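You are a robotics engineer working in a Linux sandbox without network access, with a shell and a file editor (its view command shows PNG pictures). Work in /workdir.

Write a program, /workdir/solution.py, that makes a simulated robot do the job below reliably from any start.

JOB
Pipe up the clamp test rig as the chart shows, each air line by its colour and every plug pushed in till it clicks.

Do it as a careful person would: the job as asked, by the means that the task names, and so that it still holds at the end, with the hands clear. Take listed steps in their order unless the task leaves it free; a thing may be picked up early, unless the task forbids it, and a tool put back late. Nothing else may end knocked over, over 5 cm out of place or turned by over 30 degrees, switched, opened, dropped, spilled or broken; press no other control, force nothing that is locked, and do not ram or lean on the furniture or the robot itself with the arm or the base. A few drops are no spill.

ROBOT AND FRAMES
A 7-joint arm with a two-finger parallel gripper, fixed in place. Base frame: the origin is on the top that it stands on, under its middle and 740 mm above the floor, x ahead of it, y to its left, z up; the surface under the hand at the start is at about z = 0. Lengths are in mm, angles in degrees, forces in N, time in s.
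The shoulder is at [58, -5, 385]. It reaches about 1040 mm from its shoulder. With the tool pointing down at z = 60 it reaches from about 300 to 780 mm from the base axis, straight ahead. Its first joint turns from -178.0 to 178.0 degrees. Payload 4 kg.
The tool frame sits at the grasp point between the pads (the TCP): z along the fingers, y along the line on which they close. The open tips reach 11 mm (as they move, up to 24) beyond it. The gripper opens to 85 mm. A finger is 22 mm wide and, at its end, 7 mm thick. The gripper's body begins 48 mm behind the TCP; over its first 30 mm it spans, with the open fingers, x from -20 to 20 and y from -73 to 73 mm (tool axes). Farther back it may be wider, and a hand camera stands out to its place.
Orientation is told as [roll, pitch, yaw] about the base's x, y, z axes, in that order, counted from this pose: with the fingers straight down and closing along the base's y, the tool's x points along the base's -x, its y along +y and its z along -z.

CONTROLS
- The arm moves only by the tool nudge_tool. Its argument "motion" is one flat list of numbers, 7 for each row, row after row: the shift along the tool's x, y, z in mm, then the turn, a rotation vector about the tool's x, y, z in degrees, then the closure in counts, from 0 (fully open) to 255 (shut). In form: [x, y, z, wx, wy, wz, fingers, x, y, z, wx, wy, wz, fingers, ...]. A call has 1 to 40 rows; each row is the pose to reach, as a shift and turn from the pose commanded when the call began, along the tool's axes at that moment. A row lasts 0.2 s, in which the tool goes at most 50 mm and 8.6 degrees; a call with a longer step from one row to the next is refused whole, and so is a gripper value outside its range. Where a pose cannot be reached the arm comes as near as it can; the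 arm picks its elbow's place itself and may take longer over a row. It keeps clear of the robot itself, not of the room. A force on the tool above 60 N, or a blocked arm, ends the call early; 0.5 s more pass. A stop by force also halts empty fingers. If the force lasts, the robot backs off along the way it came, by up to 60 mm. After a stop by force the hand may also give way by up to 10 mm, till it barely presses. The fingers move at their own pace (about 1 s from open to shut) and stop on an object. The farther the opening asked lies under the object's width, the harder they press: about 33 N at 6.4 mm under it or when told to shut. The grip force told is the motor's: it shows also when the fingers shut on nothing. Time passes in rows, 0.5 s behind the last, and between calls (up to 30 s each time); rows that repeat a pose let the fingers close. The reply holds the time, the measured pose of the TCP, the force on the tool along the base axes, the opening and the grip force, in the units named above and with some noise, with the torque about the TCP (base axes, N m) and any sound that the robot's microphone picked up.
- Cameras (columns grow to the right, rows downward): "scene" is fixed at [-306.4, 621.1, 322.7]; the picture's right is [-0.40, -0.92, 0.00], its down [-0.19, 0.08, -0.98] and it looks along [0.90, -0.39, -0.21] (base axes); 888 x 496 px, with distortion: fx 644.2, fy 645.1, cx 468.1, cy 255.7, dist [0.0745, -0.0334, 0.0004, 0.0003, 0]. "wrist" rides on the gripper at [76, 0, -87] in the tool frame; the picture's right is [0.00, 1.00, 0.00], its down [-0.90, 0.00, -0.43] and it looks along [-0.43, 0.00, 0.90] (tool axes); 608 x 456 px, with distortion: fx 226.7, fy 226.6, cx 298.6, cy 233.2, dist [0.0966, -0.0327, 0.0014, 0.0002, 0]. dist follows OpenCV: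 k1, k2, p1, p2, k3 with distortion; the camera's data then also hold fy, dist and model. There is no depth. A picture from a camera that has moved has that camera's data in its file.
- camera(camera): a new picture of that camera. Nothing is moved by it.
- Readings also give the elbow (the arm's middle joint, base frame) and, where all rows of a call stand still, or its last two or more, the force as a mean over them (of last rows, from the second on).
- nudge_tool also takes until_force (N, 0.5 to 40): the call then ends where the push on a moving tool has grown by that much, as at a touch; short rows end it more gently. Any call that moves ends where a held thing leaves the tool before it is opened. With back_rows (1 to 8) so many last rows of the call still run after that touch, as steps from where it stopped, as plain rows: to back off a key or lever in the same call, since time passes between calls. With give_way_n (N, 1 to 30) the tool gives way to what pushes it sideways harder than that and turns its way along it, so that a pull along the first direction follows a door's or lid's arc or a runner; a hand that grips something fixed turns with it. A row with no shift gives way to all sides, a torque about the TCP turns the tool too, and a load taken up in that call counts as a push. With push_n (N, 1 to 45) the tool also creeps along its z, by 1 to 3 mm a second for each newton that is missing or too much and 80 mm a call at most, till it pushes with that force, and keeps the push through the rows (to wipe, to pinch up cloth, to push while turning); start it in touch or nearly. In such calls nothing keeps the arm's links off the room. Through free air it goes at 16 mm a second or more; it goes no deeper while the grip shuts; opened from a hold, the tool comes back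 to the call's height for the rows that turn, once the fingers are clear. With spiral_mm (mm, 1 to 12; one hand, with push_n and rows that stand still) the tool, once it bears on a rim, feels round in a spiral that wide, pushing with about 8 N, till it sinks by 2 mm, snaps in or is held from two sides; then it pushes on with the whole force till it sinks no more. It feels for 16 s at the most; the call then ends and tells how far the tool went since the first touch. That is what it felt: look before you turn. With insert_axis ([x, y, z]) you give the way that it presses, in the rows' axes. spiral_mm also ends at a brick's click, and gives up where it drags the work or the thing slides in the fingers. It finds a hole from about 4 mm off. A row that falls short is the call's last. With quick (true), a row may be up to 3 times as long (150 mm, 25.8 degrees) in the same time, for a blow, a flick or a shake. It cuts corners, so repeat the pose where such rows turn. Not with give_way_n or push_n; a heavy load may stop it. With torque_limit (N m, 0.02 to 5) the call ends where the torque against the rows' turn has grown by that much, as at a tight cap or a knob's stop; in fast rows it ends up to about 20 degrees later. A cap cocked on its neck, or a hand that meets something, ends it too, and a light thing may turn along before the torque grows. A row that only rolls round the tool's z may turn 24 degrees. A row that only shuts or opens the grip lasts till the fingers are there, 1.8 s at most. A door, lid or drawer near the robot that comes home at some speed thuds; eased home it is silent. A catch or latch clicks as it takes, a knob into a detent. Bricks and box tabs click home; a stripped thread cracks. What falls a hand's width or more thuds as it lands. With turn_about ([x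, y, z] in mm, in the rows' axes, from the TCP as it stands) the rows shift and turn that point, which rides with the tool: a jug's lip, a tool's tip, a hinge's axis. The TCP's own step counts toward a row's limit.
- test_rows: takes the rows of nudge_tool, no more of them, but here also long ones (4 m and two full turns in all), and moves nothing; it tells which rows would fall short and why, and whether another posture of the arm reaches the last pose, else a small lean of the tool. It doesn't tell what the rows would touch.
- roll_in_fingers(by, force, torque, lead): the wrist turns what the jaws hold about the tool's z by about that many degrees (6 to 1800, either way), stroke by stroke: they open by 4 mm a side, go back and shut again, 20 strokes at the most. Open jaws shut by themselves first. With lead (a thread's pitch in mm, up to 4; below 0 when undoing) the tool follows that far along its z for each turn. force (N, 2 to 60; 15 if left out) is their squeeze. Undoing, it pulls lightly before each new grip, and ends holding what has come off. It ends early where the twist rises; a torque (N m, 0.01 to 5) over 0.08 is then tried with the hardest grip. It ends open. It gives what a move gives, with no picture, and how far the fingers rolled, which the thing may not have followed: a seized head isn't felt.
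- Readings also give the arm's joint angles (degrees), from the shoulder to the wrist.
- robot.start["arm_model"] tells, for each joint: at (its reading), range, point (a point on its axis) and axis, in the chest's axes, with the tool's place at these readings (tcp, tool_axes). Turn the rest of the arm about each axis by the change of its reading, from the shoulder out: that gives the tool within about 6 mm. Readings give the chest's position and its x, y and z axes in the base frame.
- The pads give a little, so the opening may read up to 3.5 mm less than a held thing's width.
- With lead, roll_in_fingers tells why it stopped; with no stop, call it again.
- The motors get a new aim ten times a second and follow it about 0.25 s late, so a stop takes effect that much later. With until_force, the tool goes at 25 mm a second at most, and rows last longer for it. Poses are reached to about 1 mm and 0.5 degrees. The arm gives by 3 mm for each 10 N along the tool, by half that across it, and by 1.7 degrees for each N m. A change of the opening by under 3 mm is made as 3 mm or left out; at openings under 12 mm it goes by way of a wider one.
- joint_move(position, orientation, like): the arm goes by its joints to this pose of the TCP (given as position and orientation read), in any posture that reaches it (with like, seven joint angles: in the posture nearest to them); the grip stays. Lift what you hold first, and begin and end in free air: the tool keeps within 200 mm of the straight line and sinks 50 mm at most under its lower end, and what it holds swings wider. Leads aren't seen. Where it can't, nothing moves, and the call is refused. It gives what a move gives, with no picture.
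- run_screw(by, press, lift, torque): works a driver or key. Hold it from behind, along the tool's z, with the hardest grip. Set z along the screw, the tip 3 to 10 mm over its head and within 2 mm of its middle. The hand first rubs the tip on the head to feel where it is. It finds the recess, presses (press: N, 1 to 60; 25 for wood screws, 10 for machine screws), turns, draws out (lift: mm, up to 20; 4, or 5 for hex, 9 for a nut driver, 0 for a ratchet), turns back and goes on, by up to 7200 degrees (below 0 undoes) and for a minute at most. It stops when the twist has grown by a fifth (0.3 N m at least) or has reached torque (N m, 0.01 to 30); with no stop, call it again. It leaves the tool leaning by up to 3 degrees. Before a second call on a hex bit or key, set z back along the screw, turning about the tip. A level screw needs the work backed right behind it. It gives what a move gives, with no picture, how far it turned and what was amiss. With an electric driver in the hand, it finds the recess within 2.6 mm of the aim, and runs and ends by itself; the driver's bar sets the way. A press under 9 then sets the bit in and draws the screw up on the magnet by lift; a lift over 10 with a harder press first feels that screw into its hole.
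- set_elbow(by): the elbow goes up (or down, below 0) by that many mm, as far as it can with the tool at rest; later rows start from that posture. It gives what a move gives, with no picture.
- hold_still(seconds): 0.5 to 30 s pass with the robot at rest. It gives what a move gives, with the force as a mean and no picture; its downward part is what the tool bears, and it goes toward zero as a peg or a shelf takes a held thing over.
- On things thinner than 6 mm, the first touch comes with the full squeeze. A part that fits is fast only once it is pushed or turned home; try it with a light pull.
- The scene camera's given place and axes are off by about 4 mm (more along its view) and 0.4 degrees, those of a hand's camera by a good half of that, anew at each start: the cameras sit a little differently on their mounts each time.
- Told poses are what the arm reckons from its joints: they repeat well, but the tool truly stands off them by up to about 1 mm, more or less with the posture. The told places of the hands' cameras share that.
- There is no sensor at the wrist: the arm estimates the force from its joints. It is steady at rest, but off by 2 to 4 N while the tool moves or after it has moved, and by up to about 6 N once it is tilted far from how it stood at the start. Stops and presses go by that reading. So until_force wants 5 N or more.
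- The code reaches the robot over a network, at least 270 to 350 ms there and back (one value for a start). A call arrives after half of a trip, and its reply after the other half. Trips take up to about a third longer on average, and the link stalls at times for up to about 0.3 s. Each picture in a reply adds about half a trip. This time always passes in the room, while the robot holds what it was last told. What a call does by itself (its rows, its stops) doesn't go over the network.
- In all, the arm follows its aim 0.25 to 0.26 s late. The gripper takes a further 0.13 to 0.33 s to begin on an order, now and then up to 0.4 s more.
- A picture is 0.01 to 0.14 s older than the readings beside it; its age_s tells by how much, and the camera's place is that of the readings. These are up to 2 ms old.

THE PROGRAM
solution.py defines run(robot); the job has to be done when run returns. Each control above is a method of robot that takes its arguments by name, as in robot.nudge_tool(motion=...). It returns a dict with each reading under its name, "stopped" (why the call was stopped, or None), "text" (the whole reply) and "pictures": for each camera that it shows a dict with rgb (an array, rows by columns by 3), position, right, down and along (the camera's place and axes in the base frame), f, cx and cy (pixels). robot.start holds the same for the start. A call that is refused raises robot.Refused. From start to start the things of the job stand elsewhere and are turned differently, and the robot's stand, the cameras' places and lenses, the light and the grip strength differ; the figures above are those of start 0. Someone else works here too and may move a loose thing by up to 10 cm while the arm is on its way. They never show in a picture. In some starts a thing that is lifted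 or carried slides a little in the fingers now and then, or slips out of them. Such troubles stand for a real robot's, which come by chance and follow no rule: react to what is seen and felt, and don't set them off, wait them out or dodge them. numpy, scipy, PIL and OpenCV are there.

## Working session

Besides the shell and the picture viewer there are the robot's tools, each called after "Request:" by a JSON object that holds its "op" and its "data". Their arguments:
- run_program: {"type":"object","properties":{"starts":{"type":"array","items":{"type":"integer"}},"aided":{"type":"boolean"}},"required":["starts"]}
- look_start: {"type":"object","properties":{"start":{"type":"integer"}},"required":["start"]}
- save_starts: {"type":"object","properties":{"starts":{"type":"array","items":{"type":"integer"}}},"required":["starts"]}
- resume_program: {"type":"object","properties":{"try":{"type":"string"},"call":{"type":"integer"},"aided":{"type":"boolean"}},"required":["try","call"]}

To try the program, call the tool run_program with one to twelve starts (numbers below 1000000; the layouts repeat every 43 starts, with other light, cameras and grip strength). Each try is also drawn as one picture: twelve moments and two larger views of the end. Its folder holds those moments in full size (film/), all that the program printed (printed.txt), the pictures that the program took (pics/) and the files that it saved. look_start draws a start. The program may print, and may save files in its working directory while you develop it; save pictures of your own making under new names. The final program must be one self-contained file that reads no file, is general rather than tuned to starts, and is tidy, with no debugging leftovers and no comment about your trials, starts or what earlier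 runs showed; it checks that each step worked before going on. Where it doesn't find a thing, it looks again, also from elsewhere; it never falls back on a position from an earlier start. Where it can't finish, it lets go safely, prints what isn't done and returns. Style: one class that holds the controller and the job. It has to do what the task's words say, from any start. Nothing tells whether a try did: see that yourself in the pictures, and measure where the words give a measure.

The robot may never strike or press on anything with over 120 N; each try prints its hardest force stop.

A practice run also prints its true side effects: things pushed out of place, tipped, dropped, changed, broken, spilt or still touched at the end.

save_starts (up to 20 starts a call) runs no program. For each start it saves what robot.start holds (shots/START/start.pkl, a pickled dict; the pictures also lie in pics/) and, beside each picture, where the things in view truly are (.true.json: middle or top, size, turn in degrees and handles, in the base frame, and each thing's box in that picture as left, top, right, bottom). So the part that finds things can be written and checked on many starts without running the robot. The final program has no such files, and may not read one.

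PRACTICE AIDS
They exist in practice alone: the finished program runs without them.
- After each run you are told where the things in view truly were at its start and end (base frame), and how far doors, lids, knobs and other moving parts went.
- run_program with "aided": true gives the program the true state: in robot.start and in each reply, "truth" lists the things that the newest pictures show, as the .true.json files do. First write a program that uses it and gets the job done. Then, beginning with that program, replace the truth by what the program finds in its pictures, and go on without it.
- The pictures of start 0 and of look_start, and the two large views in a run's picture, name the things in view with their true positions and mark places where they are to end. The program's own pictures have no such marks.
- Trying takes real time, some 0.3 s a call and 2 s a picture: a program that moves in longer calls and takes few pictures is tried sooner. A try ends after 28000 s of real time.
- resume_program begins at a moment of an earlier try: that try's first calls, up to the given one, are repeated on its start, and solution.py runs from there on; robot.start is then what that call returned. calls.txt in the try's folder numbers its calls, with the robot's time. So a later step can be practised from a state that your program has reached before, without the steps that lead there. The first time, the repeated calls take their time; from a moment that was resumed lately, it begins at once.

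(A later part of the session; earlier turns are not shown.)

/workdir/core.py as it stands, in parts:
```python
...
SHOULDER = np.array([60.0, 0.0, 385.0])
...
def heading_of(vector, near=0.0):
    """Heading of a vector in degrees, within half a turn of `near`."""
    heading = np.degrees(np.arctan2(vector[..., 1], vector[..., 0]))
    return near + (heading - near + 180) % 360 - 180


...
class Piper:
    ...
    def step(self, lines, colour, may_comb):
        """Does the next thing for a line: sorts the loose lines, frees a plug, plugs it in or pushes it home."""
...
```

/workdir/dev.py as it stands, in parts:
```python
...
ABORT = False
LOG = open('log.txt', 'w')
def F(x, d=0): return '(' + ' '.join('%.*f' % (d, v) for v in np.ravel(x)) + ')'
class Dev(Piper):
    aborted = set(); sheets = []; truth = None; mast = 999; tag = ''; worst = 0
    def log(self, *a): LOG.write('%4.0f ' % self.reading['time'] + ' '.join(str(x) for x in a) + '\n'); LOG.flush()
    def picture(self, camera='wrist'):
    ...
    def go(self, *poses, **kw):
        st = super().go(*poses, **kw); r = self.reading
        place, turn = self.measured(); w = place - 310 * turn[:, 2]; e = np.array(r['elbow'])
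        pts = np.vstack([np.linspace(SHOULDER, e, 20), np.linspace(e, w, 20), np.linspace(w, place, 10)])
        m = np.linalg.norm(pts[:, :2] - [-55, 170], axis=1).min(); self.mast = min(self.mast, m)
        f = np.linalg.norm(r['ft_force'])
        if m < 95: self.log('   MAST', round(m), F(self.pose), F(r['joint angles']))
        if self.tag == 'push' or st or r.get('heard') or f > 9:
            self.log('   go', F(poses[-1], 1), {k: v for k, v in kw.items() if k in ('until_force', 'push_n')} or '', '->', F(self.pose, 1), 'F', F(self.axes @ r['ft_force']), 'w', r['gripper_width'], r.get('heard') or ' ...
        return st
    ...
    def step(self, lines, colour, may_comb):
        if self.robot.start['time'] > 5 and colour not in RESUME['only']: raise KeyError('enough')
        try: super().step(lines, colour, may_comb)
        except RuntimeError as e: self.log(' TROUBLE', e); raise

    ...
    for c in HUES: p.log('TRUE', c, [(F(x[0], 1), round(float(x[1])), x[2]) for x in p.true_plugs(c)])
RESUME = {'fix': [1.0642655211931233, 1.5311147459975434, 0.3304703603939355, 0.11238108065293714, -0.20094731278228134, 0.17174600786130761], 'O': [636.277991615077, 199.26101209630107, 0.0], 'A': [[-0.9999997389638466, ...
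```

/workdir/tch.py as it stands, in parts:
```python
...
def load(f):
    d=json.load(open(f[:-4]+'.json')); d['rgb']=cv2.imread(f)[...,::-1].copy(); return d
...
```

Request:
{"op": "run_program", "data": {"starts": [30,31,32,33,34,35,36,37,38,39,40,41], "aided": false}}

```text
start 30: the program ran to its end; ended at 1072 s after 723 calls; force stops 0; side effects: none; picture: runs/025_start30/film.png
truly, at the start (base frame, mm): blue air line middle [596.0, -243.0, 4.0]; blue air plug middle [738.0, -365.0, 8.0], turned -131.0 degrees; blue air plug middle [455.0, -121.0, 8.0], turned -132.0 degrees; red air line middle [495.0, -71.0, 4.0]; red air plug middle [660.0, -159.0, 8.0], turned -118.0 degrees; red air plug middle [330.0, 17.0, 8.0], turned -119.0 degrees; yellow air line middle [540.0, -174.0, 10.0]; yellow air plug middle [644.0, -347.0, 8.0], turned 30.0 degrees; yellow air plug middle [413.0, -18.0, 8.0], turned -136.0 degrees
truly, at the end (base frame, mm): blue air line middle [511.0, -116.0, 4.0]; blue air plug middle [648.0, -244.0, 8.0], turned -133.0 degrees; blue air plug middle [376.0, 14.0, 8.0], turned -135.0 degrees; red air line middle [439.0, 89.0, 4.0]; red air plug middle [560.0, -53.0, 8.0], turned -140.0 degrees; red air plug middle [311.0, 226.0, 8.0], turned -135.0 degrees; yellow air line middle [440.0, 172.0, 9.0]; yellow air plug middle [573.0, 20.0, 8.0], turned 40.0 degrees; yellow air plug middle [290.0, 307.0, 8.0], turned -130.0 degrees; piping chart middle [264.0, -357.0, 133.0], turned 136.0 degrees
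Trying again: the hand fell short of its aim.
Trying again: the hand fell short of its aim.
Trying again: the hand fell short of its aim.
Trying again: the hand fell short of its aim.
Trying again: the hand fell short of its aim.
Trying again: the hand fell short of its aim.
Trying again: the hand fell short of its aim.
Trying again: the hand fell short of its aim.
Trying again: the hand fell short of its aim.
Trying again: the hand fell short of its aim.
Trying again: the hand fell short of its aim.
Trying again: the hand fell short of its aim.
Trying again: the hand fell short of its aim.
Trying again: the hand fell short of its aim.
Trying again: the hand fell short of its aim.
Trying again: the hand fell short of its aim.
Trying again: the hand fell short of its aim.
Trying again: the hand fell short of its aim.
Trying again: the hand fell short of its aim.
Trying again: the hand fell short of its aim.
Trying again: the hand fell short of its aim.
Trying again: the hand fell short of its aim.
Trying again: the hand fell short of its aim.
Trying again: the hand fell short of its aim.
Trying again: the hand fell short of its aim.
Trying again: the hand fell short of its aim.
Trying again: the hand fell short of its aim.
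Trying again: the hand fell short of its aim.
Trying again: the hand fell short of its aim.
Trying again: the hand fell short of its aim.
Trying again: the hand fell short of its aim.
Trying again: the hand fell short of its aim.
Trying again: the hand fell short of its aim.
Trying again: the hand fell short of its aim.
Trying again: the hand fell short of its aim.
Trying again: the hand fell short of its aim.
Trying again: the hand fell short of its aim.
Trying again: the hand fell short of its aim.
Trying again: the hand fell short of its aim.
Trying again: the hand fell short of its aim.
Trying again: the hand fell short of its aim.
Trying again: the hand fell short of its aim.
Trying again: the hand fell short of its aim.
Trying again: the hand fell short of its aim.
Trying again: the hand fell short of its aim.
Trying again: the hand fell short of its aim.
Trying again: the hand fell short of its aim.
Trying again: the hand fell short of its aim.
Trying again: the hand fell short of its aim.
Trying again: the hand fell short of its aim.
Trying again: the hand fell short of its aim.
Trying again: the hand fell short of its aim.
Trying again: the hand fell short of its aim.
Not done: no plug has clicked into OUT, P, A, B, CLAMP, FREE.

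start 31: the program ran to its end; ended at 468 s after 251 calls; force stops 0; side effects: none; picture: runs/025_start31/film.png
truly, at the start (base frame, mm): blue air line middle [497.0, -106.0, 4.0]; blue air plug middle [621.0, -246.0, 8.0], turned -139.0 degrees; blue air plug middle [368.0, 30.0, 8.0], turned -134.0 degrees; red air line middle [419.0, 18.0, 4.0]; red air plug middle [563.0, -101.0, 8.0], turned -129.0 degrees; red air plug middle [275.0, 137.0, 8.0], turned -129.0 degrees; yellow air line middle [562.0, -56.0, 4.0]; yellow air plug middle [701.0, -202.0, 8.0], turned -136.0 degrees; yellow air plug middle [422.0, 90.0, 8.0], turned -136.0 degrees
truly, at the end (base frame, mm): blue air line middle [546.0, -114.0, 34.0]; blue air plug middle [527.0, -230.0, 45.0], turned 135.0 degrees; blue air plug middle [421.0, -124.0, 45.0], turned -44.0 degrees; red air line middle [418.0, 15.0, 30.0]; red air plug middle [389.0, -92.0, 45.0], turned 136.0 degrees; red air plug middle [303.0, -6.0, 45.0], turned -43.0 degrees; yellow air line middle [371.0, 68.0, 32.0]; yellow air plug middle [357.0, -60.0, 45.0], turned 136.0 degrees; yellow air plug middle [235.0, 62.0, 45.0], turned -45.0 degrees
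All six plugs have clicked in.

start 32: the program ran to its end; ended at 520 s after 276 calls; force stops 0; side effects: none; picture: runs/025_start32/film.png
truly, at the start (base frame, mm): blue air line middle [544.0, -207.0, 4.0]; blue air plug middle [667.0, -348.0, 8.0], turned -139.0 degrees; blue air plug middle [423.0, -64.0, 8.0], turned -139.0 degrees; red air line middle [499.0, -137.0, 6.0]; red air plug middle [598.0, -296.0, 8.0], turned -151.0 degrees; red air plug middle [406.0, 25.0, 8.0], turned -150.0 degrees; yellow air line middle [544.0, -19.0, 4.0]; yellow air plug middle [654.0, -189.0, 8.0], turned -147.0 degrees; yellow air plug middle [435.0, 151.0, 8.0], turned -147.0 degrees
truly, at the end (base frame, mm): blue air line middle [616.0, -184.0, 36.0]; blue air plug middle [598.0, -300.0, 45.0], turned 135.0 degrees; blue air plug middle [492.0, -194.0, 45.0], turned -46.0 degrees; red air line middle [481.0, -45.0, 37.0]; red air plug middle [460.0, -162.0, 45.0], turned -45.0 degrees; red air plug middle [373.0, -76.0, 45.0], turned 137.0 degrees; yellow air line middle [443.0, -3.0, 35.0]; yellow air plug middle [428.0, -131.0, 45.0], turned 136.0 degrees; yellow air plug middle [306.0, -8.0, 45.0], turned -44.0 degrees
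All six plugs have clicked in.

start 33: the program ran to its end; ended at 602 s after 317 calls; force stops 0; side effects: none; picture: runs/025_start33/film.png
truly, at the start (base frame, mm): blue air line middle [441.0, 259.0, 5.0]; blue air plug middle [625.0, 287.0, 8.0], turned -75.0 degrees; blue air plug middle [257.0, 269.0, 9.0], turned -104.0 degrees; red air line middle [262.0, 245.0, 5.0]; red air plug middle [446.0, 229.0, 9.0], turned -108.0 degrees; red air plug middle [76.0, 231.0, 8.0], turned -82.0 degrees; yellow air line middle [514.0, 364.0, 4.0]; yellow air plug middle [716.0, 356.0, 8.0], turned -92.0 degrees; yellow air plug middle [312.0, 373.0, 8.0], turned -92.0 degrees; piping chart middle [354.0, -97.0, 133.0], turned 178.0 degrees
truly, at the end (base frame, mm): blue air line middle [567.0, 305.0, 35.0]; blue air plug middle [635.0, 210.0, 45.0], turned -180.0 degrees; blue air plug middle [485.0, 210.0, 45.0], turned -1.0 degrees; red air line middle [375.0, 307.0, 37.0]; red air plug middle [440.0, 210.0, 45.0], turned 0.0 degrees; red air plug middle [318.0, 210.0, 45.0], turned 0.0 degrees; yellow air line middle [314.0, 311.0, 33.0]; yellow air plug middle [395.0, 210.0, 45.0], turned -179.0 degrees; yellow air plug middle [222.0, 210.0, 45.0], turned 1.0 degrees
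Trying again: stopped in row 4: the held thing left the tool; the commanded pose is now the measured one.
Trying again: the line slipped out of the fingers.
All six plugs have clicked in.

start 34: the program ran to its end; ended at 597 s after 335 calls; force stops 0; side effects: none; picture: runs/025_start34/film.png
truly, at the start (base frame, mm): blue air line middle [571.0, 253.0, 4.0]; blue air plug middle [757.0, 270.0, 8.0], turned -85.0 degrees; blue air plug middle [385.0, 236.0, 8.0], turned -85.0 degrees; red air line middle [359.0, 319.0, 4.0]; red air plug middle [542.0, 355.0, 8.0], turned -79.0 degrees; red air plug middle [176.0, 282.0, 8.0], turned -79.0 degrees; yellow air line middle [465.0, 400.0, 4.0]; yellow air plug middle [667.0, 388.0, 8.0], turned -93.0 degrees; yellow air plug middle [263.0, 412.0, 8.0], turned -93.0 degrees
truly, at the end (base frame, mm): blue air line middle [567.0, 305.0, 35.0]; blue air plug middle [635.0, 210.0, 45.0], turned 179.0 degrees; blue air plug middle [485.0, 210.0, 45.0], turned -1.0 degrees; red air line middle [386.0, 307.0, 31.0]; red air plug middle [440.0, 210.0, 45.0], turned -179.0 degrees; red air plug middle [318.0, 210.0, 45.0], turned 1.0 degrees; yellow air line middle [315.0, 311.0, 34.0]; yellow air plug middle [395.0, 210.0, 45.0], turned -179.0 degrees; yellow air plug middle [222.0, 210.0, 45.0], turned -2.0 degrees; piping chart middle [380.0, -79.0, 133.0], turned -171.0 degrees
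All six plugs have clicked in.

start 35: the program ran to its end; ended at 456 s after 261 calls; force stops 0; side effects: none; picture: runs/025_start35/film.png
truly, at the start (base frame, mm): blue air line middle [429.0, 262.0, 4.0]; blue air plug middle [616.0, 266.0, 8.0], turned -89.0 degrees; blue air plug middle [242.0, 258.0, 8.0], turned -89.0 degrees; red air line middle [361.0, 283.0, 6.0]; red air plug middle [544.0, 244.0, 8.0], turned -108.0 degrees; red air plug middle [178.0, 322.0, 8.0], turned -102.0 degrees; yellow air line middle [420.0, 392.0, 4.0]; yellow air plug middle [621.0, 414.0, 8.0], turned -84.0 degrees; yellow air plug middle [219.0, 370.0, 8.0], turned -84.0 degrees; piping chart middle [484.0, -83.0, 133.0], turned 178.0 degrees
truly, at the end (base frame, mm): blue air line middle [567.0, 306.0, 34.0]; blue air plug middle [635.0, 210.0, 45.0], turned 180.0 degrees; blue air plug middle [485.0, 210.0, 45.0], turned 4.0 degrees; red air line middle [385.0, 307.0, 31.0]; red air plug middle [440.0, 210.0, 45.0], turned -180.0 degrees; red air plug middle [318.0, 210.0, 45.0], turned 0.0 degrees; yellow air line middle [315.0, 312.0, 34.0]; yellow air plug middle [395.0, 211.0, 44.0], turned -177.0 degrees; yellow air plug middle [222.0, 210.0, 45.0], turned -2.0 degrees
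Trying again: stopped in row 4: the held thing left the tool; the commanded pose is now the measured one.
All six plugs have clicked in.

start 36: the program ran to its end; ended at 440 s after 232 calls; force stops 0; side effects: none; picture: runs/025_start36/film.png
truly, at the start (base frame, mm): blue air line middle [570.0, -131.0, 4.0]; blue air plug middle [701.0, -265.0, 8.0], turned -136.0 degrees; blue air plug middle [439.0, 2.0, 8.0], turned -136.0 degrees; red air line middle [538.0, -19.0, 4.0]; red air plug middle [670.0, -152.0, 8.0], turned -135.0 degrees; red air plug middle [406.0, 113.0, 8.0], turned -135.0 degrees; yellow air line middle [583.0, 75.0, 4.0]; yellow air plug middle [718.0, -74.0, 8.0], turned -138.0 degrees; yellow air plug middle [447.0, 225.0, 8.0], turned -138.0 degrees
truly, at the end (base frame, mm): blue air line middle [652.0, -149.0, 34.0]; blue air plug middle [633.0, -265.0, 45.0], turned 135.0 degrees; blue air plug middle [527.0, -159.0, 45.0], turned -45.0 degrees; red air line middle [524.0, -19.0, 32.0]; red air plug middle [495.0, -127.0, 45.0], turned 135.0 degrees; red air plug middle [409.0, -41.0, 45.0], turned -46.0 degrees; yellow air line middle [478.0, 33.0, 34.0]; yellow air plug middle [463.0, -95.0, 45.0], turned 136.0 degrees; yellow air plug middle [341.0, 27.0, 45.0], turned -47.0 degrees; piping chart middle [321.0, -304.0, 133.0], turned 132.0 degrees
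All six plugs have clicked in.

start 37: the program ran to its end; ended at 473 s after 251 calls; force stops 0; side effects: none; picture: runs/025_start37/film.png
truly, at the start (base frame, mm): blue air line middle [651.0, -168.0, 6.0]; blue air plug middle [769.0, -313.0, 8.0], turned -138.0 degrees; blue air plug middle [552.0, -11.0, 8.0], turned -160.0 degrees; red air line middle [547.0, -61.0, 4.0]; red air plug middle [694.0, -176.0, 8.0], turned -129.0 degrees; red air plug middle [401.0, 55.0, 8.0], turned -130.0 degrees; yellow air line middle [635.0, -86.0, 4.0]; yellow air plug middle [765.0, -242.0, 8.0], turned -140.0 degrees; yellow air plug middle [507.0, 69.0, 8.0], turned -140.0 degrees; piping chart middle [288.0, -370.0, 133.0], turned 133.0 degrees
truly, at the end (base frame, mm): blue air line middle [652.0, -150.0, 34.0]; blue air plug middle [633.0, -265.0, 45.0], turned 135.0 degrees; blue air plug middle [527.0, -159.0, 45.0], turned -43.0 degrees; red air line middle [524.0, -19.0, 31.0]; red air plug middle [495.0, -127.0, 45.0], turned 136.0 degrees; red air plug middle [409.0, -41.0, 45.0], turned -45.0 degrees; yellow air line middle [478.0, 33.0, 34.0]; yellow air plug middle [463.0, -95.0, 45.0], turned 135.0 degrees; yellow air plug middle [341.0, 27.0, 45.0], turned -46.0 degrees
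All six plugs have clicked in.

start 38: the program ran to its end; ended at 1624 s after 966 calls; force stops 0; side effects: none; picture: runs/025_start38/film.png
truly, at the start (base frame, mm): blue air line middle [468.0, 363.0, 4.0]; blue air plug middle [655.0, 362.0, 8.0], turned -90.0 degrees; blue air plug middle [281.0, 362.0, 8.0], turned -90.0 degrees; red air line middle [350.0, 337.0, 4.0]; red air plug middle [536.0, 346.0, 8.0], turned -87.0 degrees; red air plug middle [163.0, 329.0, 8.0], turned -87.0 degrees; yellow air line middle [594.0, 460.0, 4.0]; yellow air plug middle [794.0, 429.0, 8.0], turned -99.0 degrees; yellow air plug middle [394.0, 492.0, 8.0], turned -99.0 degrees
truly, at the end (base frame, mm): blue air line middle [551.0, 405.0, 36.0]; blue air plug middle [635.0, 311.0, 45.0], turned -177.0 degrees; blue air plug middle [485.0, 310.0, 45.0], turned -2.0 degrees; red air line middle [386.0, 407.0, 32.0]; red air plug middle [440.0, 310.0, 45.0], turned -179.0 degrees; red air plug middle [318.0, 310.0, 45.0], turned -152.0 degrees; yellow air line middle [315.0, 412.0, 36.0]; yellow air plug middle [395.0, 310.0, 45.0], turned 180.0 degrees; yellow air plug middle [222.0, 310.0, 45.0], turned -4.0 degrees; piping chart middle [534.0, 67.0, 133.0], turned -174.0 degrees
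Trying again: the fingers came down on something.
Trying again: the fingers came down on something.
Trying again: the fingers came down on something.
Trying again: the fingers came down on something.
Trying again: the fingers came down on something.
Trying again: the fingers came down on something.
Trying again: the fingers came down on something.
Trying again: the fingers came down on something.
Trying again: the fingers came down on something.
Trying again: the fingers came down on something.
Trying again: the fingers came down on something.
Trying again: the fingers came down on something.
Trying again: the fingers came down on something.
Trying again: the fingers came down on something.
Trying again: the fingers came down on something.
Trying again: the fingers came down on something.
Trying again: the fingers came down on something.
Trying again: the blue line does not lie as it seemed.
Trying again: the blue line does not lie as it seemed.
Trying again: the fingers came down on something.
Trying again: the fingers came down on something.
Trying again: the fingers came down on something.
Trying again: the fingers came down on something.
Trying again: the fingers came down on something.
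Trying again: the fingers came down on something.
Trying again: the fingers came down on something.
Trying again: the fingers came down on something.
Trying again: the fingers came down on something.
Trying again: the fingers came down on something.
Trying again: the fingers came down on something.
Trying again: the fingers came down on something.
Trying again: the fingers came down on something.
Trying again: the fingers came down on something.
Trying again: the fingers came down on something.
Trying again: the fingers came down on something.
Trying again: the fingers came down on something.
Trying again: the fingers came down on something.
Trying again: the fingers came down on something.
Trying again: the hand fell short of its aim.
All six plugs have clicked in.

start 39: the program ran to its end; ended at 531 s after 264 calls; force stops 0; side effects: none; picture: runs/025_start39/film.png
truly, at the start (base frame, mm): blue air line middle [610.0, -100.0, 4.0]; blue air plug middle [777.0, -185.0, 8.0], turned -118.0 degrees; blue air plug middle [444.0, -15.0, 8.0], turned -117.0 degrees; red air line middle [551.0, -12.0, 5.0]; red air plug middle [684.0, -143.0, 8.0], turned -142.0 degrees; red air plug middle [414.0, 115.0, 8.0], turned -133.0 degrees; yellow air line middle [496.0, 87.0, 4.0]; yellow air plug middle [637.0, -57.0, 8.0], turned -136.0 degrees; yellow air plug middle [355.0, 233.0, 8.0], turned -136.0 degrees
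truly, at the end (base frame, mm): blue air line middle [617.0, -114.0, 34.0]; blue air plug middle [598.0, -229.0, 45.0], turned 135.0 degrees; blue air plug middle [492.0, -123.0, 45.0], turned -45.0 degrees; red air line middle [488.0, 16.0, 31.0]; red air plug middle [460.0, -92.0, 45.0], turned 136.0 degrees; red air plug middle [373.0, -5.0, 45.0], turned -45.0 degrees; yellow air line middle [441.0, 69.0, 33.0]; yellow air plug middle [428.0, -60.0, 45.0], turned 135.0 degrees; yellow air plug middle [305.0, 62.0, 45.0], turned -45.0 degrees; piping chart middle [310.0, -289.0, 133.0], turned 144.0 degrees
Trying again: stopped in row 4: the held thing left the tool; the commanded pose is now the measured one.
Trying again: stopped in row 14: the held thing left the tool; the commanded pose is now the measured one.
All six plugs have clicked in.

start 40: the program ran to its end; ended at 425 s after 242 calls; force stops 0; side effects: none; picture: runs/025_start40/film.png
truly, at the start (base frame, mm): blue air line middle [579.0, 277.0, 6.0]; blue air plug middle [756.0, 335.0, 8.0], turned -73.0 degrees; blue air plug middle [403.0, 212.0, 8.0], turned -70.0 degrees; red air line middle [372.0, 356.0, 4.0]; red air plug middle [559.0, 353.0, 8.0], turned -91.0 degrees; red air plug middle [185.0, 359.0, 8.0], turned -91.0 degrees; yellow air line middle [524.0, 263.0, 4.0]; yellow air plug middle [724.0, 231.0, 8.0], turned -95.0 degrees; yellow air plug middle [329.0, 314.0, 8.0], turned -107.0 degrees; piping chart middle [516.0, -38.0, 133.0], turned -178.0 degrees
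truly, at the end (base frame, mm): blue air line middle [552.0, 306.0, 43.0]; blue air plug middle [635.0, 210.0, 45.0], turned 0.0 degrees; blue air plug middle [485.0, 210.0, 45.0], turned 178.0 degrees; red air line middle [385.0, 307.0, 34.0]; red air plug middle [440.0, 210.0, 45.0], turned -179.0 degrees; red air plug middle [318.0, 210.0, 45.0], turned -1.0 degrees; yellow air line middle [315.0, 311.0, 31.0]; yellow air plug middle [395.0, 210.0, 45.0], turned -179.0 degrees; yellow air plug middle [222.0, 210.0, 45.0], turned -2.0 degrees; piping chart middle [516.0, -38.0, 133.0], turned -178.0 degrees
All six plugs have clicked in.

start 41: the program ran to its end; ended at 752 s after 443 calls; force stops 0; side effects: none; picture: runs/025_start41/film.png
truly, at the start (base frame, mm): blue air line middle [536.0, 292.0, 4.0]; blue air plug middle [723.0, 289.0, 8.0], turned -91.0 degrees; blue air plug middle [349.0, 295.0, 8.0], turned -91.0 degrees; red air line middle [268.0, 233.0, 4.0]; red air plug middle [455.0, 230.0, 8.0], turned -91.0 degrees; red air plug middle [81.0, 235.0, 8.0], turned -91.0 degrees; yellow air line middle [421.0, 351.0, 4.0]; yellow air plug middle [621.0, 328.0, 8.0], turned -97.0 degrees; yellow air plug middle [220.0, 374.0, 8.0], turned -97.0 degrees; piping chart middle [430.0, -106.0, 133.0], turned 174.0 degrees
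truly, at the end (base frame, mm): blue air line middle [566.0, 305.0, 35.0]; blue air plug middle [635.0, 210.0, 45.0], turned -179.0 degrees; blue air plug middle [485.0, 210.0, 45.0], turned 0.0 degrees; red air line middle [385.0, 307.0, 30.0]; red air plug middle [440.0, 210.0, 45.0], turned -179.0 degrees; red air plug middle [318.0, 210.0, 45.0], turned 2.0 degrees; yellow air line middle [315.0, 311.0, 33.0]; yellow air plug middle [395.0, 210.0, 45.0], turned -178.0 degrees; yellow air plug middle [222.0, 210.0, 45.0], turned -1.0 degrees
Trying again: there is no way to take hold of the red line.
Trying again: the red line does not lie as it seemed.
Trying again: there is no way to take hold of the red line.
Trying again: there is no way to take hold of the red line.
Trying again: the fingers came down on something.
Trying again: there is no way to take hold of the red line.
Trying again: there is no way to take hold of the red line.
Trying again: there is no way to take hold of the red line.
Trying again: there is no way to take hold of the red line.
Trying again: the fingers came down on something.
Trying again: there is no way to take hold of the red line.
Trying again: there is no way to take hold of the red line.
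Trying again: there is no way to take hold of the red line.
Trying again: there is no way to take hold of the red line.
Trying again: there is no way to take hold of the red line.
Trying again: there is no way to take hold of the red line.
Trying again: the fingers came down on something.
Trying again: the red line does not lie as it seemed.
Trying again: the red line does not lie as it seemed.
Trying again: the red line does not lie as it seemed.
Trying again: there is no way to take hold of the red line.
Trying again: there is no way to take hold of the red line.
Trying again: there is no way to take hold of the red line.
Trying again: the red line does not lie as it seemed.
Trying again: there is no way to take hold of the red line.
Trying again: the red line does not lie as it seemed.
Trying again: there is no way to take hold of the red line.
Trying again: the red line does not lie as it seemed.
Trying again: there is no way to take hold of the red line.
Trying again: there is no way to take hold of the red line.
Trying again: the fingers came down on something.
Trying again: the red line does not lie as it seemed.
Trying again: the fingers came down on something.
Trying again: the red line does not lie as it seemed.
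All six plugs have clicked in.
```

View /workdir/runs/025_start30/film.png

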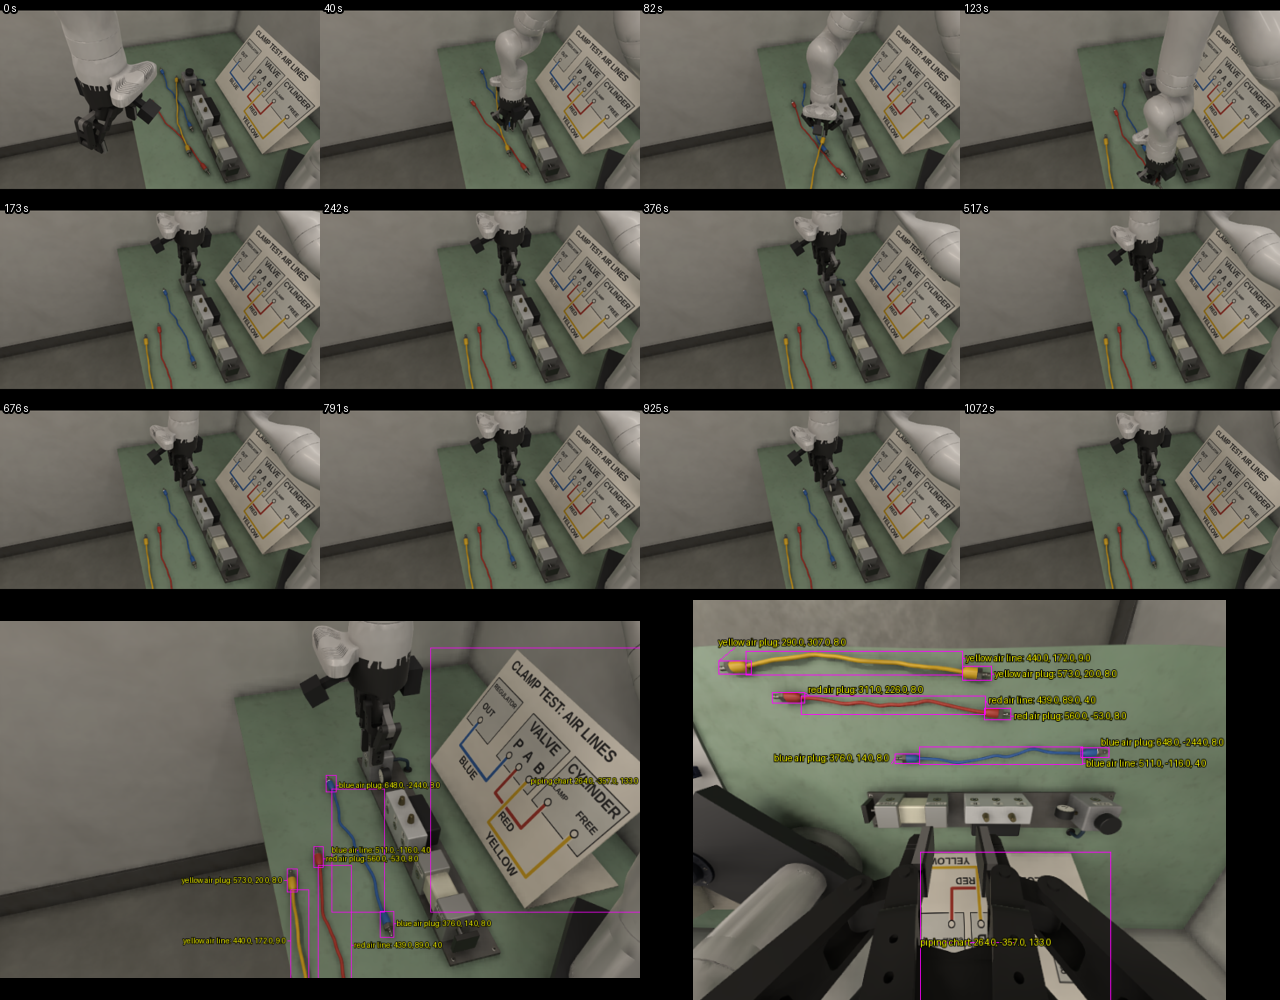

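```bash
cd /workdir; cp core.py core_v4.py; cat core.py dev.py > solution.py
```

```text
(no output)
```

```bash
cd /workdir; python - <<'EOF'
d = open('dev.py').read()
d = d.replace("LOG = open('log.txt', 'w')\n", "LOG = open('log.txt', 'w')\nsay = print\ndef print(*a):\n    if not str(a[0]).startswith('Trying'): say(*a)\n")
open('dev.py', 'w').write(d)
EOF
cat core.py dev.py > solution.py; awk '$2>150 && $2<200' runs/025_start30/calls.txt | tr '\n' ';'
```

```text
78 150.8 s nudge_tool;79 152.8 s nudge_tool;80 154.4 s nudge_tool;81 155.5 s nudge_tool;82 157.2 s nudge_tool;83 159.6 s nudge_tool;84 163.9 s nudge_tool;85 165.0 s set_elbow;86 165.4 s camera;87 167.9 s nudge_tool;88 169.1 s set_elbow;89 170.1 s nudge_tool;90 171.3 s nudge_tool;91 173.0 s nudge_tool;92 174.7 s set_elbow;93 175.1 s camera;94 177.7 s nudge_tool;95 178.8 s set_elbow;96 179.8 s nudge_tool;97 181.1 s nudge_tool;98 182.7 s nudge_tool;99 184.4 s set_elbow;100 184.8 s camera;101 187.6 s nudge_tool;102 188.8 s set_elbow;103 189.8 s nudge_tool;104 191.1 s nudge_tool;105 192.7 s nudge_tool;106 194.4 s set_elbow;107 194.8 s camera;108 197.6 s nudge_tool;109 198.8 s set_elbow;110 199.8 s nudge_tool;
```

Request:
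{"op": "run_program", "data": {"starts": [30,38,41], "aided": true}}

```text
start 30: the program ran to its end; ended at 494 s after 261 calls; force stops 0; side effects: none; picture: runs/026_start30/film.png
truly, at the start (base frame, mm): blue air line middle [596.0, -243.0, 4.0]; blue air plug middle [738.0, -365.0, 8.0], turned -131.0 degrees; blue air plug middle [455.0, -121.0, 8.0], turned -132.0 degrees; red air line middle [495.0, -71.0, 4.0]; red air plug middle [660.0, -159.0, 8.0], turned -118.0 degrees; red air plug middle [330.0, 17.0, 8.0], turned -119.0 degrees; yellow air line middle [540.0, -174.0, 10.0]; yellow air plug middle [644.0, -347.0, 8.0], turned 30.0 degrees; yellow air plug middle [413.0, -18.0, 8.0], turned -136.0 degrees
truly, at the end (base frame, mm): blue air line middle [617.0, -185.0, 35.0]; blue air plug middle [598.0, -300.0, 45.0], turned 135.0 degrees; blue air plug middle [491.0, -194.0, 45.0], turned -43.0 degrees; red air line middle [490.0, -56.0, 34.0]; red air plug middle [460.0, -162.0, 45.0], turned 136.0 degrees; red air plug middle [373.0, -76.0, 45.0], turned -42.0 degrees; yellow air line middle [436.0, 3.0, 37.0]; yellow air plug middle [428.0, -131.0, 45.0], turned -45.0 degrees; yellow air plug middle [306.0, -8.0, 45.0], turned -44.0 degrees; piping chart middle [264.0, -357.0, 133.0], turned 136.0 degrees
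All six plugs have clicked in.

start 38: the program ran to its end; ended at 1588 s after 945 calls; force stops 0; side effects: none; picture: runs/026_start38/film.png
truly, at the start (base frame, mm): blue air line middle [468.0, 363.0, 4.0]; blue air plug middle [655.0, 362.0, 8.0], turned -90.0 degrees; blue air plug middle [281.0, 362.0, 8.0], turned -90.0 degrees; red air line middle [350.0, 337.0, 4.0]; red air plug middle [536.0, 346.0, 8.0], turned -87.0 degrees; red air plug middle [163.0, 329.0, 8.0], turned -87.0 degrees; yellow air line middle [594.0, 460.0, 4.0]; yellow air plug middle [794.0, 429.0, 8.0], turned -99.0 degrees; yellow air plug middle [394.0, 492.0, 8.0], turned -99.0 degrees
truly, at the end (base frame, mm): blue air line middle [536.0, 397.0, 50.0]; blue air plug middle [635.0, 311.0, 45.0], turned -179.0 degrees; blue air plug middle [485.0, 310.0, 45.0], turned -1.0 degrees; red air line middle [386.0, 406.0, 30.0]; red air plug middle [440.0, 310.0, 45.0], turned 180.0 degrees; red air plug middle [318.0, 310.0, 45.0], turned -1.0 degrees; yellow air line middle [314.0, 411.0, 33.0]; yellow air plug middle [395.0, 310.0, 45.0], turned 179.0 degrees; yellow air plug middle [222.0, 310.0, 45.0], turned -2.0 degrees; piping chart middle [534.0, 67.0, 133.0], turned -174.0 degrees
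All six plugs have clicked in.

start 41: the program ran to its end; ended at 762 s after 449 calls; force stops 1, the hardest at 60 N; side effects: none; picture: runs/026_start41/film.png
truly, at the start (base frame, mm): blue air line middle [536.0, 292.0, 4.0]; blue air plug middle [723.0, 289.0, 8.0], turned -91.0 degrees; blue air plug middle [349.0, 295.0, 8.0], turned -91.0 degrees; red air line middle [268.0, 233.0, 4.0]; red air plug middle [455.0, 230.0, 8.0], turned -91.0 degrees; red air plug middle [81.0, 235.0, 8.0], turned -91.0 degrees; yellow air line middle [421.0, 351.0, 4.0]; yellow air plug middle [621.0, 328.0, 8.0], turned -97.0 degrees; yellow air plug middle [220.0, 374.0, 8.0], turned -97.0 degrees; piping chart middle [430.0, -106.0, 133.0], turned 174.0 degrees
truly, at the end (base frame, mm): blue air line middle [566.0, 305.0, 35.0]; blue air plug middle [635.0, 210.0, 45.0], turned -179.0 degrees; blue air plug middle [485.0, 210.0, 45.0], turned -1.0 degrees; red air line middle [386.0, 307.0, 30.0]; red air plug middle [440.0, 210.0, 45.0], turned -180.0 degrees; red air plug middle [318.0, 210.0, 45.0], turned 2.0 degrees; yellow air line middle [315.0, 311.0, 33.0]; yellow air plug middle [395.0, 210.0, 45.0], turned -178.0 degrees; yellow air plug middle [222.0, 210.0, 45.0], turned -1.0 degrees
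All six plugs have clicked in.
```

```bash
cd /workdir; cp core.py solution.py; grep -v RIG runs/026_start30/log.txt | head -44 | cut -c1-200
```

```text
  30 PIPING {'blue': [0, 1], 'red': [2, 4], 'yellow': [3, 5]} shoulder (593 -157 385)
  33 SURVEY#0 b<y (-135 64 176) (219 38 357) | r<y (65 153 163) (406 49 344) | y (-57 13 196) (322 79 1) {}
  38  TROUBLE the yellow line does not lie as it seemed
  46 SURVEY#1 b<y (-135 64 177) (219 38 357) | r<y (65 153 164) (406 48 344) | y (-57 12 197) (322 79 2) {}
  59  take yellow 1 (213 82 25 360 0 0) behind 112 open 15 flip 0 ROUGH held (0.0 21.1) w 5.1 J (-5 55 12 106 -27 22 -8)
  59  lay (645 212) 360
  75 SURVEY#2 b<y (-31 79 193) (322 90 341) | r<y (73 152 173) (418 68 336) | y (285 84 213) (639 223 8) {}
  86  take yellow 0 (342 120 25 208 0 0) behind 69 open 15 flip 0 ROUGH held (0.0 21.1) w 4.5 J (3 52 0 120 1 8 103)
  86  lay (250 222) 185
 101 SURVEY#3 b (-31 79 193) (321 89 347) | r (74 152 173) (418 68 336) | y (253 219 187) (638 225 354) {}
 116  take red 1 (418 69 25 336 0 0) behind 0 open 28 flip 0 square held (0.0 16.4) w 17.7 J (4 52 -4 136 -23 -9 -4)
 116  lay (567 180) 360
 133 SURVEY#4 b (-31 79 193) (321 87 348) | r (210 161 185) (565 180 1) | y (252 219 188) (638 225 354) {}
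 146  take blue 1 (321 87 25 349 0 0) behind 0 open 28 flip 0 square held (0.0 16.5) w 17.7 J (4 52 11 122 -53 10 21)
 146  lay (371 76) 360
 160 SURVEY#5 b (15 86 179) (371 76 360) | r (210 162 185) (565 180 1) | y (253 220 187) (638 226 355) {}
 173  take red 0 (209 161 25 186 0 0) behind 0 open 28 flip 0 square held (0.0 16.6) w 17.7 J (-4 57 3 95 -6 28 140)
 173  lay (205 180) 185
 187 SURVEY#6 b (15 85 178) (371 76 360) | r (203 180 185) (560 180 359) | y (253 219 188) (638 225 355) {}
 200  take blue 0 (14 86 25 177 0 0) behind 0 open 28 flip 0 square held (0.0 17.2) w 17.7 J (-20 68 5 63 -5 49 163)
 205   in_hand (-1.2 0.0) true (0.1 0.5 -0.3) tilt 90 dh -1 w 17.7
 209    go (0.0 17.4 62.2 270.0 0.0 0.0) {'until_force': 9} -> (1.6 24.9 62.7 269.9 -0.5 0.0) F (1 10 -1) w 17.7  
 212    go (-0.0 -7.6 62.2 270.0 0.0 0.0) {'until_force': 24} -> (1.5 17.2 63.4 269.2 -1.9 -0.2) F (-1 28 -4) w 17.7 snap 
 212    go (1.5 17.2 63.4 269.2 -1.9 -0.2)  -> (1.5 17.2 63.4 269.2 -1.9 -0.4) F (-0 4 -3) w 17.7  
 217  PLUG blue 0 True CLICK
 220 SURVEY#7 b (-27 5 268) (265 155 353) | r (204 180 185) (560 180 359) | y (253 219 187) (638 225 354) {0: 19.5}
 227    go ELBOW (26 45 40 109 -42 42 0) -> (13 40 18 108 -21 35 -19) dt 2.0 dpose (0.4 0.4 0.6 -0.1 -0.0 0.1) 
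 234  take blue 1 (265 156 25 353 0 0) behind 0 open 28 flip 0 square held (0.0 16.7) w 17.1 J (6 55 12 105 -25 22 -14)
 240   in_hand (1.3 3.2) true (1.7 -1.1 -0.5) tilt 92 dh -5 w 17.1
 245    go (151.2 20.0 61.1 270.0 0.0 0.0) {'until_force': 9} -> (151.0 26.8 61.0 269.9 -0.4 -0.2) F (0 3 -0) w 16.8  stopped in row 7: the force on the tool changed by as much as was aske
 247    go (151.0 1.8 61.0 269.9 -0.4 -0.2) {'until_force': 24} -> (151.3 19.9 61.5 269.3 -1.5 -0.3) F (1 25 -5) w 16.8 snap 
 248    go (151.3 19.9 61.5 269.3 -1.5 -0.3)  -> (151.2 19.8 61.3 269.4 -1.0 -0.1) F (1 2 -0) w 16.8  
 253  PLUG blue 1 True CLICK
 256 SURVEY#8 b (-27 5 269) (138 5 270) | r (204 180 185) (560 180 359) | y (253 219 187) (638 225 354) {0: 19.5, 1: 19.75}
 269  take red 1 (560 181 25 358 0 0) behind 0 open 28 flip 0 square held (0.0 16.9) w 17.7 J (39 51 0 126 -5 3 -78)
 269  lay (567 95) 360
 272    go (567.0 97.9 82.9 360.0 0.0 -10.0)  -> (560.4 177.5 78.6 358.6 0.6 -1.3) F (1 2 0) w 0.0  stopped in row 1: the held thing left the tool; the commanded pose is 
 272    MOVE FAILED (567 98 45 360 0 -10) -> (560 177 79 359 1 -1) (40 42 1 127 -5 12 -77) stopped in row 1: the held thing left the tool; the commande
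 272  TROUBLE stopped in row 1: the held thing left the tool; the commanded pose is now the measured one
 280 SURVEY#9 b (-27 5 269) (138 5 270) | r (210 181 180) (566 180 1) | y (253 219 187) (637 225 354) {0: 19.75, 1: 20.25}
 292  take red 1 (567 181 25 360 0 0) behind 0 open 28 flip 0 square held (0.0 16.8) w 17.7 J (40 51 0 127 -7 2 -78)
 292  lay (567 95) 360
 309 SURVEY#10 b (-27 5 269) (138 5 270) | r (223 176 158) (567 94 359) | y (253 219 187) (638 225 354) {0: 19.5, 1: 20.0}
 326  take red 0 (223 177 25 158 0 0) behind 0 open 28 flip 0 square held (0.0 16.2) w 17.7 J (-22 63 -31 94 49 38 121)
```

```bash
cd /workdir; cat > setres.py <<'EOF'
import ast, sys
R = ast.literal_eval([l for l in open('runs/%s/log.txt' % sys.argv[1]) if ' RIG ' in l][0].split('RIG', 1)[1].strip())
R.update(piping={'blue': [0, 1], 'red': [2, 4], 'yellow': [3, 5]}, clicked=[], only=['blue', 'red', 'yellow'])
R.update(eval(sys.argv[2]) if len(sys.argv) > 2 else {})
d = open('dev.py').read(); d = d[:d.index('RESUME = {')] + 'RESUME = %r\n' % R; open('dev.py', 'w').write(d)
EOF
python - <<'EOF'
d = open('/workdir/dev.py').read()
d = d.replace("        if self.tag == 'push' or st", "        if RESUME.get('verbose') and self.robot.start['time'] > 5: self.log('   v', F(poses[-1]), '->', F(self.pose), 'J', F(r['joint angles']), 'E', F(e), r['text'][:0])\n        if self.tag == 'push' or st")
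d = d.replace("        try: super().step(lines, colour, may_comb)", "        if self.robot.start['time'] > 5 and len(self.sheets) > RESUME.get('steps', 99): raise KeyError('enough')\n        try: super().step(lines, colour, may_comb)")
open('/workdir/dev.py', 'w').write(d)
EOF
python setres.py 026_start30 "dict(verbose=1, steps=2)"; cat core.py dev.py > solution.py
```

```text
(no output)
```

Request:
{"op": "resume_program", "data": {"try": "025_start30", "call": 83, "aided": true}}

```text
start 30: the program ran to its end; ended at 187 s after 18 calls; force stops 0; side effects: none; picture: runs/027_start30/film.png
truly, at the start (base frame, mm): blue air line middle [596.0, -243.0, 4.0]; blue air plug middle [738.0, -365.0, 8.0], turned -131.0 degrees; blue air plug middle [455.0, -121.0, 8.0], turned -132.0 degrees; red air line middle [495.0, -71.0, 4.0]; red air plug middle [660.0, -159.0, 8.0], turned -118.0 degrees; red air plug middle [330.0, 17.0, 8.0], turned -119.0 degrees; yellow air line middle [540.0, -174.0, 10.0]; yellow air plug middle [644.0, -347.0, 8.0], turned 30.0 degrees; yellow air plug middle [413.0, -18.0, 8.0], turned -136.0 degrees
truly, at the end (base frame, mm): blue air line middle [511.0, -116.0, 4.0]; blue air plug middle [648.0, -244.0, 8.0], turned -133.0 degrees; blue air plug middle [376.0, 14.0, 8.0], turned -135.0 degrees; red air line middle [439.0, 89.0, 4.0]; red air plug middle [560.0, -53.0, 8.0], turned -140.0 degrees; red air plug middle [311.0, 226.0, 8.0], turned -135.0 degrees; yellow air line middle [440.0, 172.0, 9.0]; yellow air plug middle [573.0, 20.0, 8.0], turned 40.0 degrees; yellow air plug middle [290.0, 307.0, 8.0], turned -130.0 degrees; piping chart middle [264.0, -357.0, 133.0], turned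 136.0 degrees
CRASH
```

```bash
cd /workdir; cp core.py solution.py; grep -v RIG runs/027_start30/log.txt | head -24 | cut -c1-200
```

```text
 164    v (280 90 335 270 0 0) -> (279 90 334 270 0 0) J (-54 57 -100 99 -124 -94 175) E (257 -289 620) 
 165    go ELBOW (-54 57 -100 99 -124 -94 175) -> (-54 57 -100 99 -124 -94 175) dt 1.1 dpose (-0.4 -0.1 -0.4 -0.0 0.0 0.0) 
 165 SURVEY#0 b (14 86 179) (370 77 360) | r (210 160 186) (566 180 1) | y (252 221 187) (637 224 354) {}
 168    v (190 158 135 186 0 0) -> (266 101 304 257 0 0) J (-44 80 -120 99 -107 -118 175) E (349 -296 464) 
 169    go ELBOW (-44 80 -120 99 -107 -118 175) -> (-44 80 -120 99 -107 -118 175) dt 1.1 dpose (0.0 0.0 0.0 0.0 0.1 -0.1) 
 169    MOVE FAILED (190 158 135 186 0 0) -> (266 101 304 257 0 0) (-44 80 -120 99 -107 -118 175) the hand fell short of its aim
 169  TROUBLE the hand fell short of its aim
 170    v (266 101 304 257 0 0) -> (266 101 304 257 0 0) J (-44 80 -120 99 -107 -118 175) E (350 -295 464) 
 172    v (266 101 304 257 0 0) -> (266 101 304 257 0 0) J (-44 80 -120 99 -107 -118 175) E (350 -295 464) 
 173    v (280 90 335 270 0 0) -> (280 90 335 270 -0 0) J (-48 70 -115 99 -115 -110 165) E (313 -303 531) 
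 175    go ELBOW (-48 70 -115 99 -115 -110 165) -> (-54 57 -101 99 -124 -94 175) dt 1.7 dpose (-0.1 -0.4 -0.1 -0.1 -0.0 -0.0) 
 175 SURVEY#1 b (14 86 179) (370 77 360) | r (210 161 185) (566 180 1) | y (252 221 186) (637 223 354) {}
 178    v (190 159 135 185 0 0) -> (266 101 305 257 -0 0) J (-44 80 -121 100 -107 -117 176) E (348 -297 463) 
 180    go ELBOW (-44 80 -121 100 -107 -117 176) -> (-44 80 -120 100 -107 -118 176) dt 1.2 dpose (0.0 0.0 0.2 -0.0 0.1 -0.1) 
 180    MOVE FAILED (190 159 135 185 0 0) -> (266 101 305 257 -0 -0) (-44 80 -120 100 -107 -118 176) the hand fell short of its aim
 180  TROUBLE the hand fell short of its aim
 181    v (266 101 305 257 -0 -0) -> (266 101 305 257 -0 -0) J (-44 80 -120 100 -107 -118 176) E (349 -296 463) 
 182    v (266 101 305 257 -0 -0) -> (266 101 305 257 -0 -0) J (-44 80 -120 100 -107 -118 176) E (349 -296 463) 
 184    v (280 90 335 270 0 0) -> (281 90 335 270 -0 0) J (-48 70 -116 100 -115 -110 165) E (312 -304 531) 
 185    go ELBOW (-48 70 -116 100 -115 -110 165) -> (-54 57 -100 99 -125 -93 175) dt 1.7 dpose (-0.3 0.3 -0.4 0.0 0.0 0.0) 
 185 SURVEY#2 b (14 86 178) (370 77 360) | r (210 160 186) (566 180 1) | y (252 221 187) (637 223 354) {}
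 185 CRASH Traceback (most recent call last):
  File "solution.py", line 1096, in run
    p.pipe_up()
```

```bash
cd /workdir; cat > dev4.py <<'EOF'


def F(x, d=0): return '(' + ' '.join('%.*f' % (d, v) for v in np.ravel(x)) + ')'
def run(robot):
    r = robot.start
    print(F(r['position']), F(r['orientation']), F(r['joint angles']))
    b = heading_of(np.array(r['position']) - SHOULDER)
    for like in ([b, 25, 0, 90, 0, 65, 0],):
        try:
            r2 = robot.joint_move(position=list(r['position']), orientation=list(r['orientation']), like=[float(x) for x in like])
            print(r2['text'])
        except robot.Refused as e:
            print('REFUSED', e)
EOF
cat core.py dev4.py > solution.py; python - <<'EOF'
import pickle, glob
s = pickle.load(open(sorted(glob.glob('/workdir/shots/*/start.pkl'))[0], 'rb'))
m = s['arm_model']
print(m.keys() if isinstance(m, dict) else m)
for j in (m['joints'] if isinstance(m, dict) and 'joints' in m else []): print(j)
EOF
```

```text
dict_keys(['at', 'range', 'point', 'axis', 'slides', 'tcp', 'tool_axes'])
```

Request:
{"op": "resume_program", "data": {"try": "025_start30", "call": 86, "aided": false}}

```text
start 30: the program ran to its end; ended at 178 s after 1 calls; force stops 0; side effects: none; picture: runs/028_start30/film.png
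truly, at the start (base frame, mm): blue air line middle [596.0, -243.0, 4.0]; blue air plug middle [738.0, -365.0, 8.0], turned -131.0 degrees; blue air plug middle [455.0, -121.0, 8.0], turned -132.0 degrees; red air line middle [495.0, -71.0, 4.0]; red air plug middle [660.0, -159.0, 8.0], turned -118.0 degrees; red air plug middle [330.0, 17.0, 8.0], turned -119.0 degrees; yellow air line middle [540.0, -174.0, 10.0]; yellow air plug middle [644.0, -347.0, 8.0], turned 30.0 degrees; yellow air plug middle [413.0, -18.0, 8.0], turned -136.0 degrees
truly, at the end (base frame, mm): blue air line middle [511.0, -116.0, 4.0]; blue air plug middle [648.0, -244.0, 8.0], turned -133.0 degrees; blue air plug middle [376.0, 14.0, 8.0], turned -135.0 degrees; red air line middle [439.0, 89.0, 4.0]; red air plug middle [560.0, -53.0, 8.0], turned -140.0 degrees; red air plug middle [311.0, 226.0, 8.0], turned -135.0 degrees; yellow air line middle [440.0, 172.0, 9.0]; yellow air plug middle [573.0, 20.0, 8.0], turned 40.0 degrees; yellow air plug middle [290.0, 307.0, 8.0], turned -130.0 degrees; piping chart middle [264.0, -357.0, 133.0], turned 136.0 degrees
(454 -48 335) (0 0 -135) (-54 56 -100 100 -125 -93 176)
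time: 177.8
position: [453.9, -47.6, 335.3]
orientation: [-0.1, 0.2, -134.8]
ft_force: [-1.2, 3.1, -0.5]
ft_torque: [-0.37, -0.21, -0.09]
gripper_width: 27.9
gripper_force: 0.0
joint angles: [-34.9, 20.3, -37.1, 100.1, 13.2, 64.0, 38.9]
elbow: [173.0, -87.0, 781.0]
chest position: [-0.1, 0.2, 384.9]
chest axes: [[1.0, 0.0, 0.0], [0.0, 1.0, 0.0], [0.0, 0.0, 1.0]]
```

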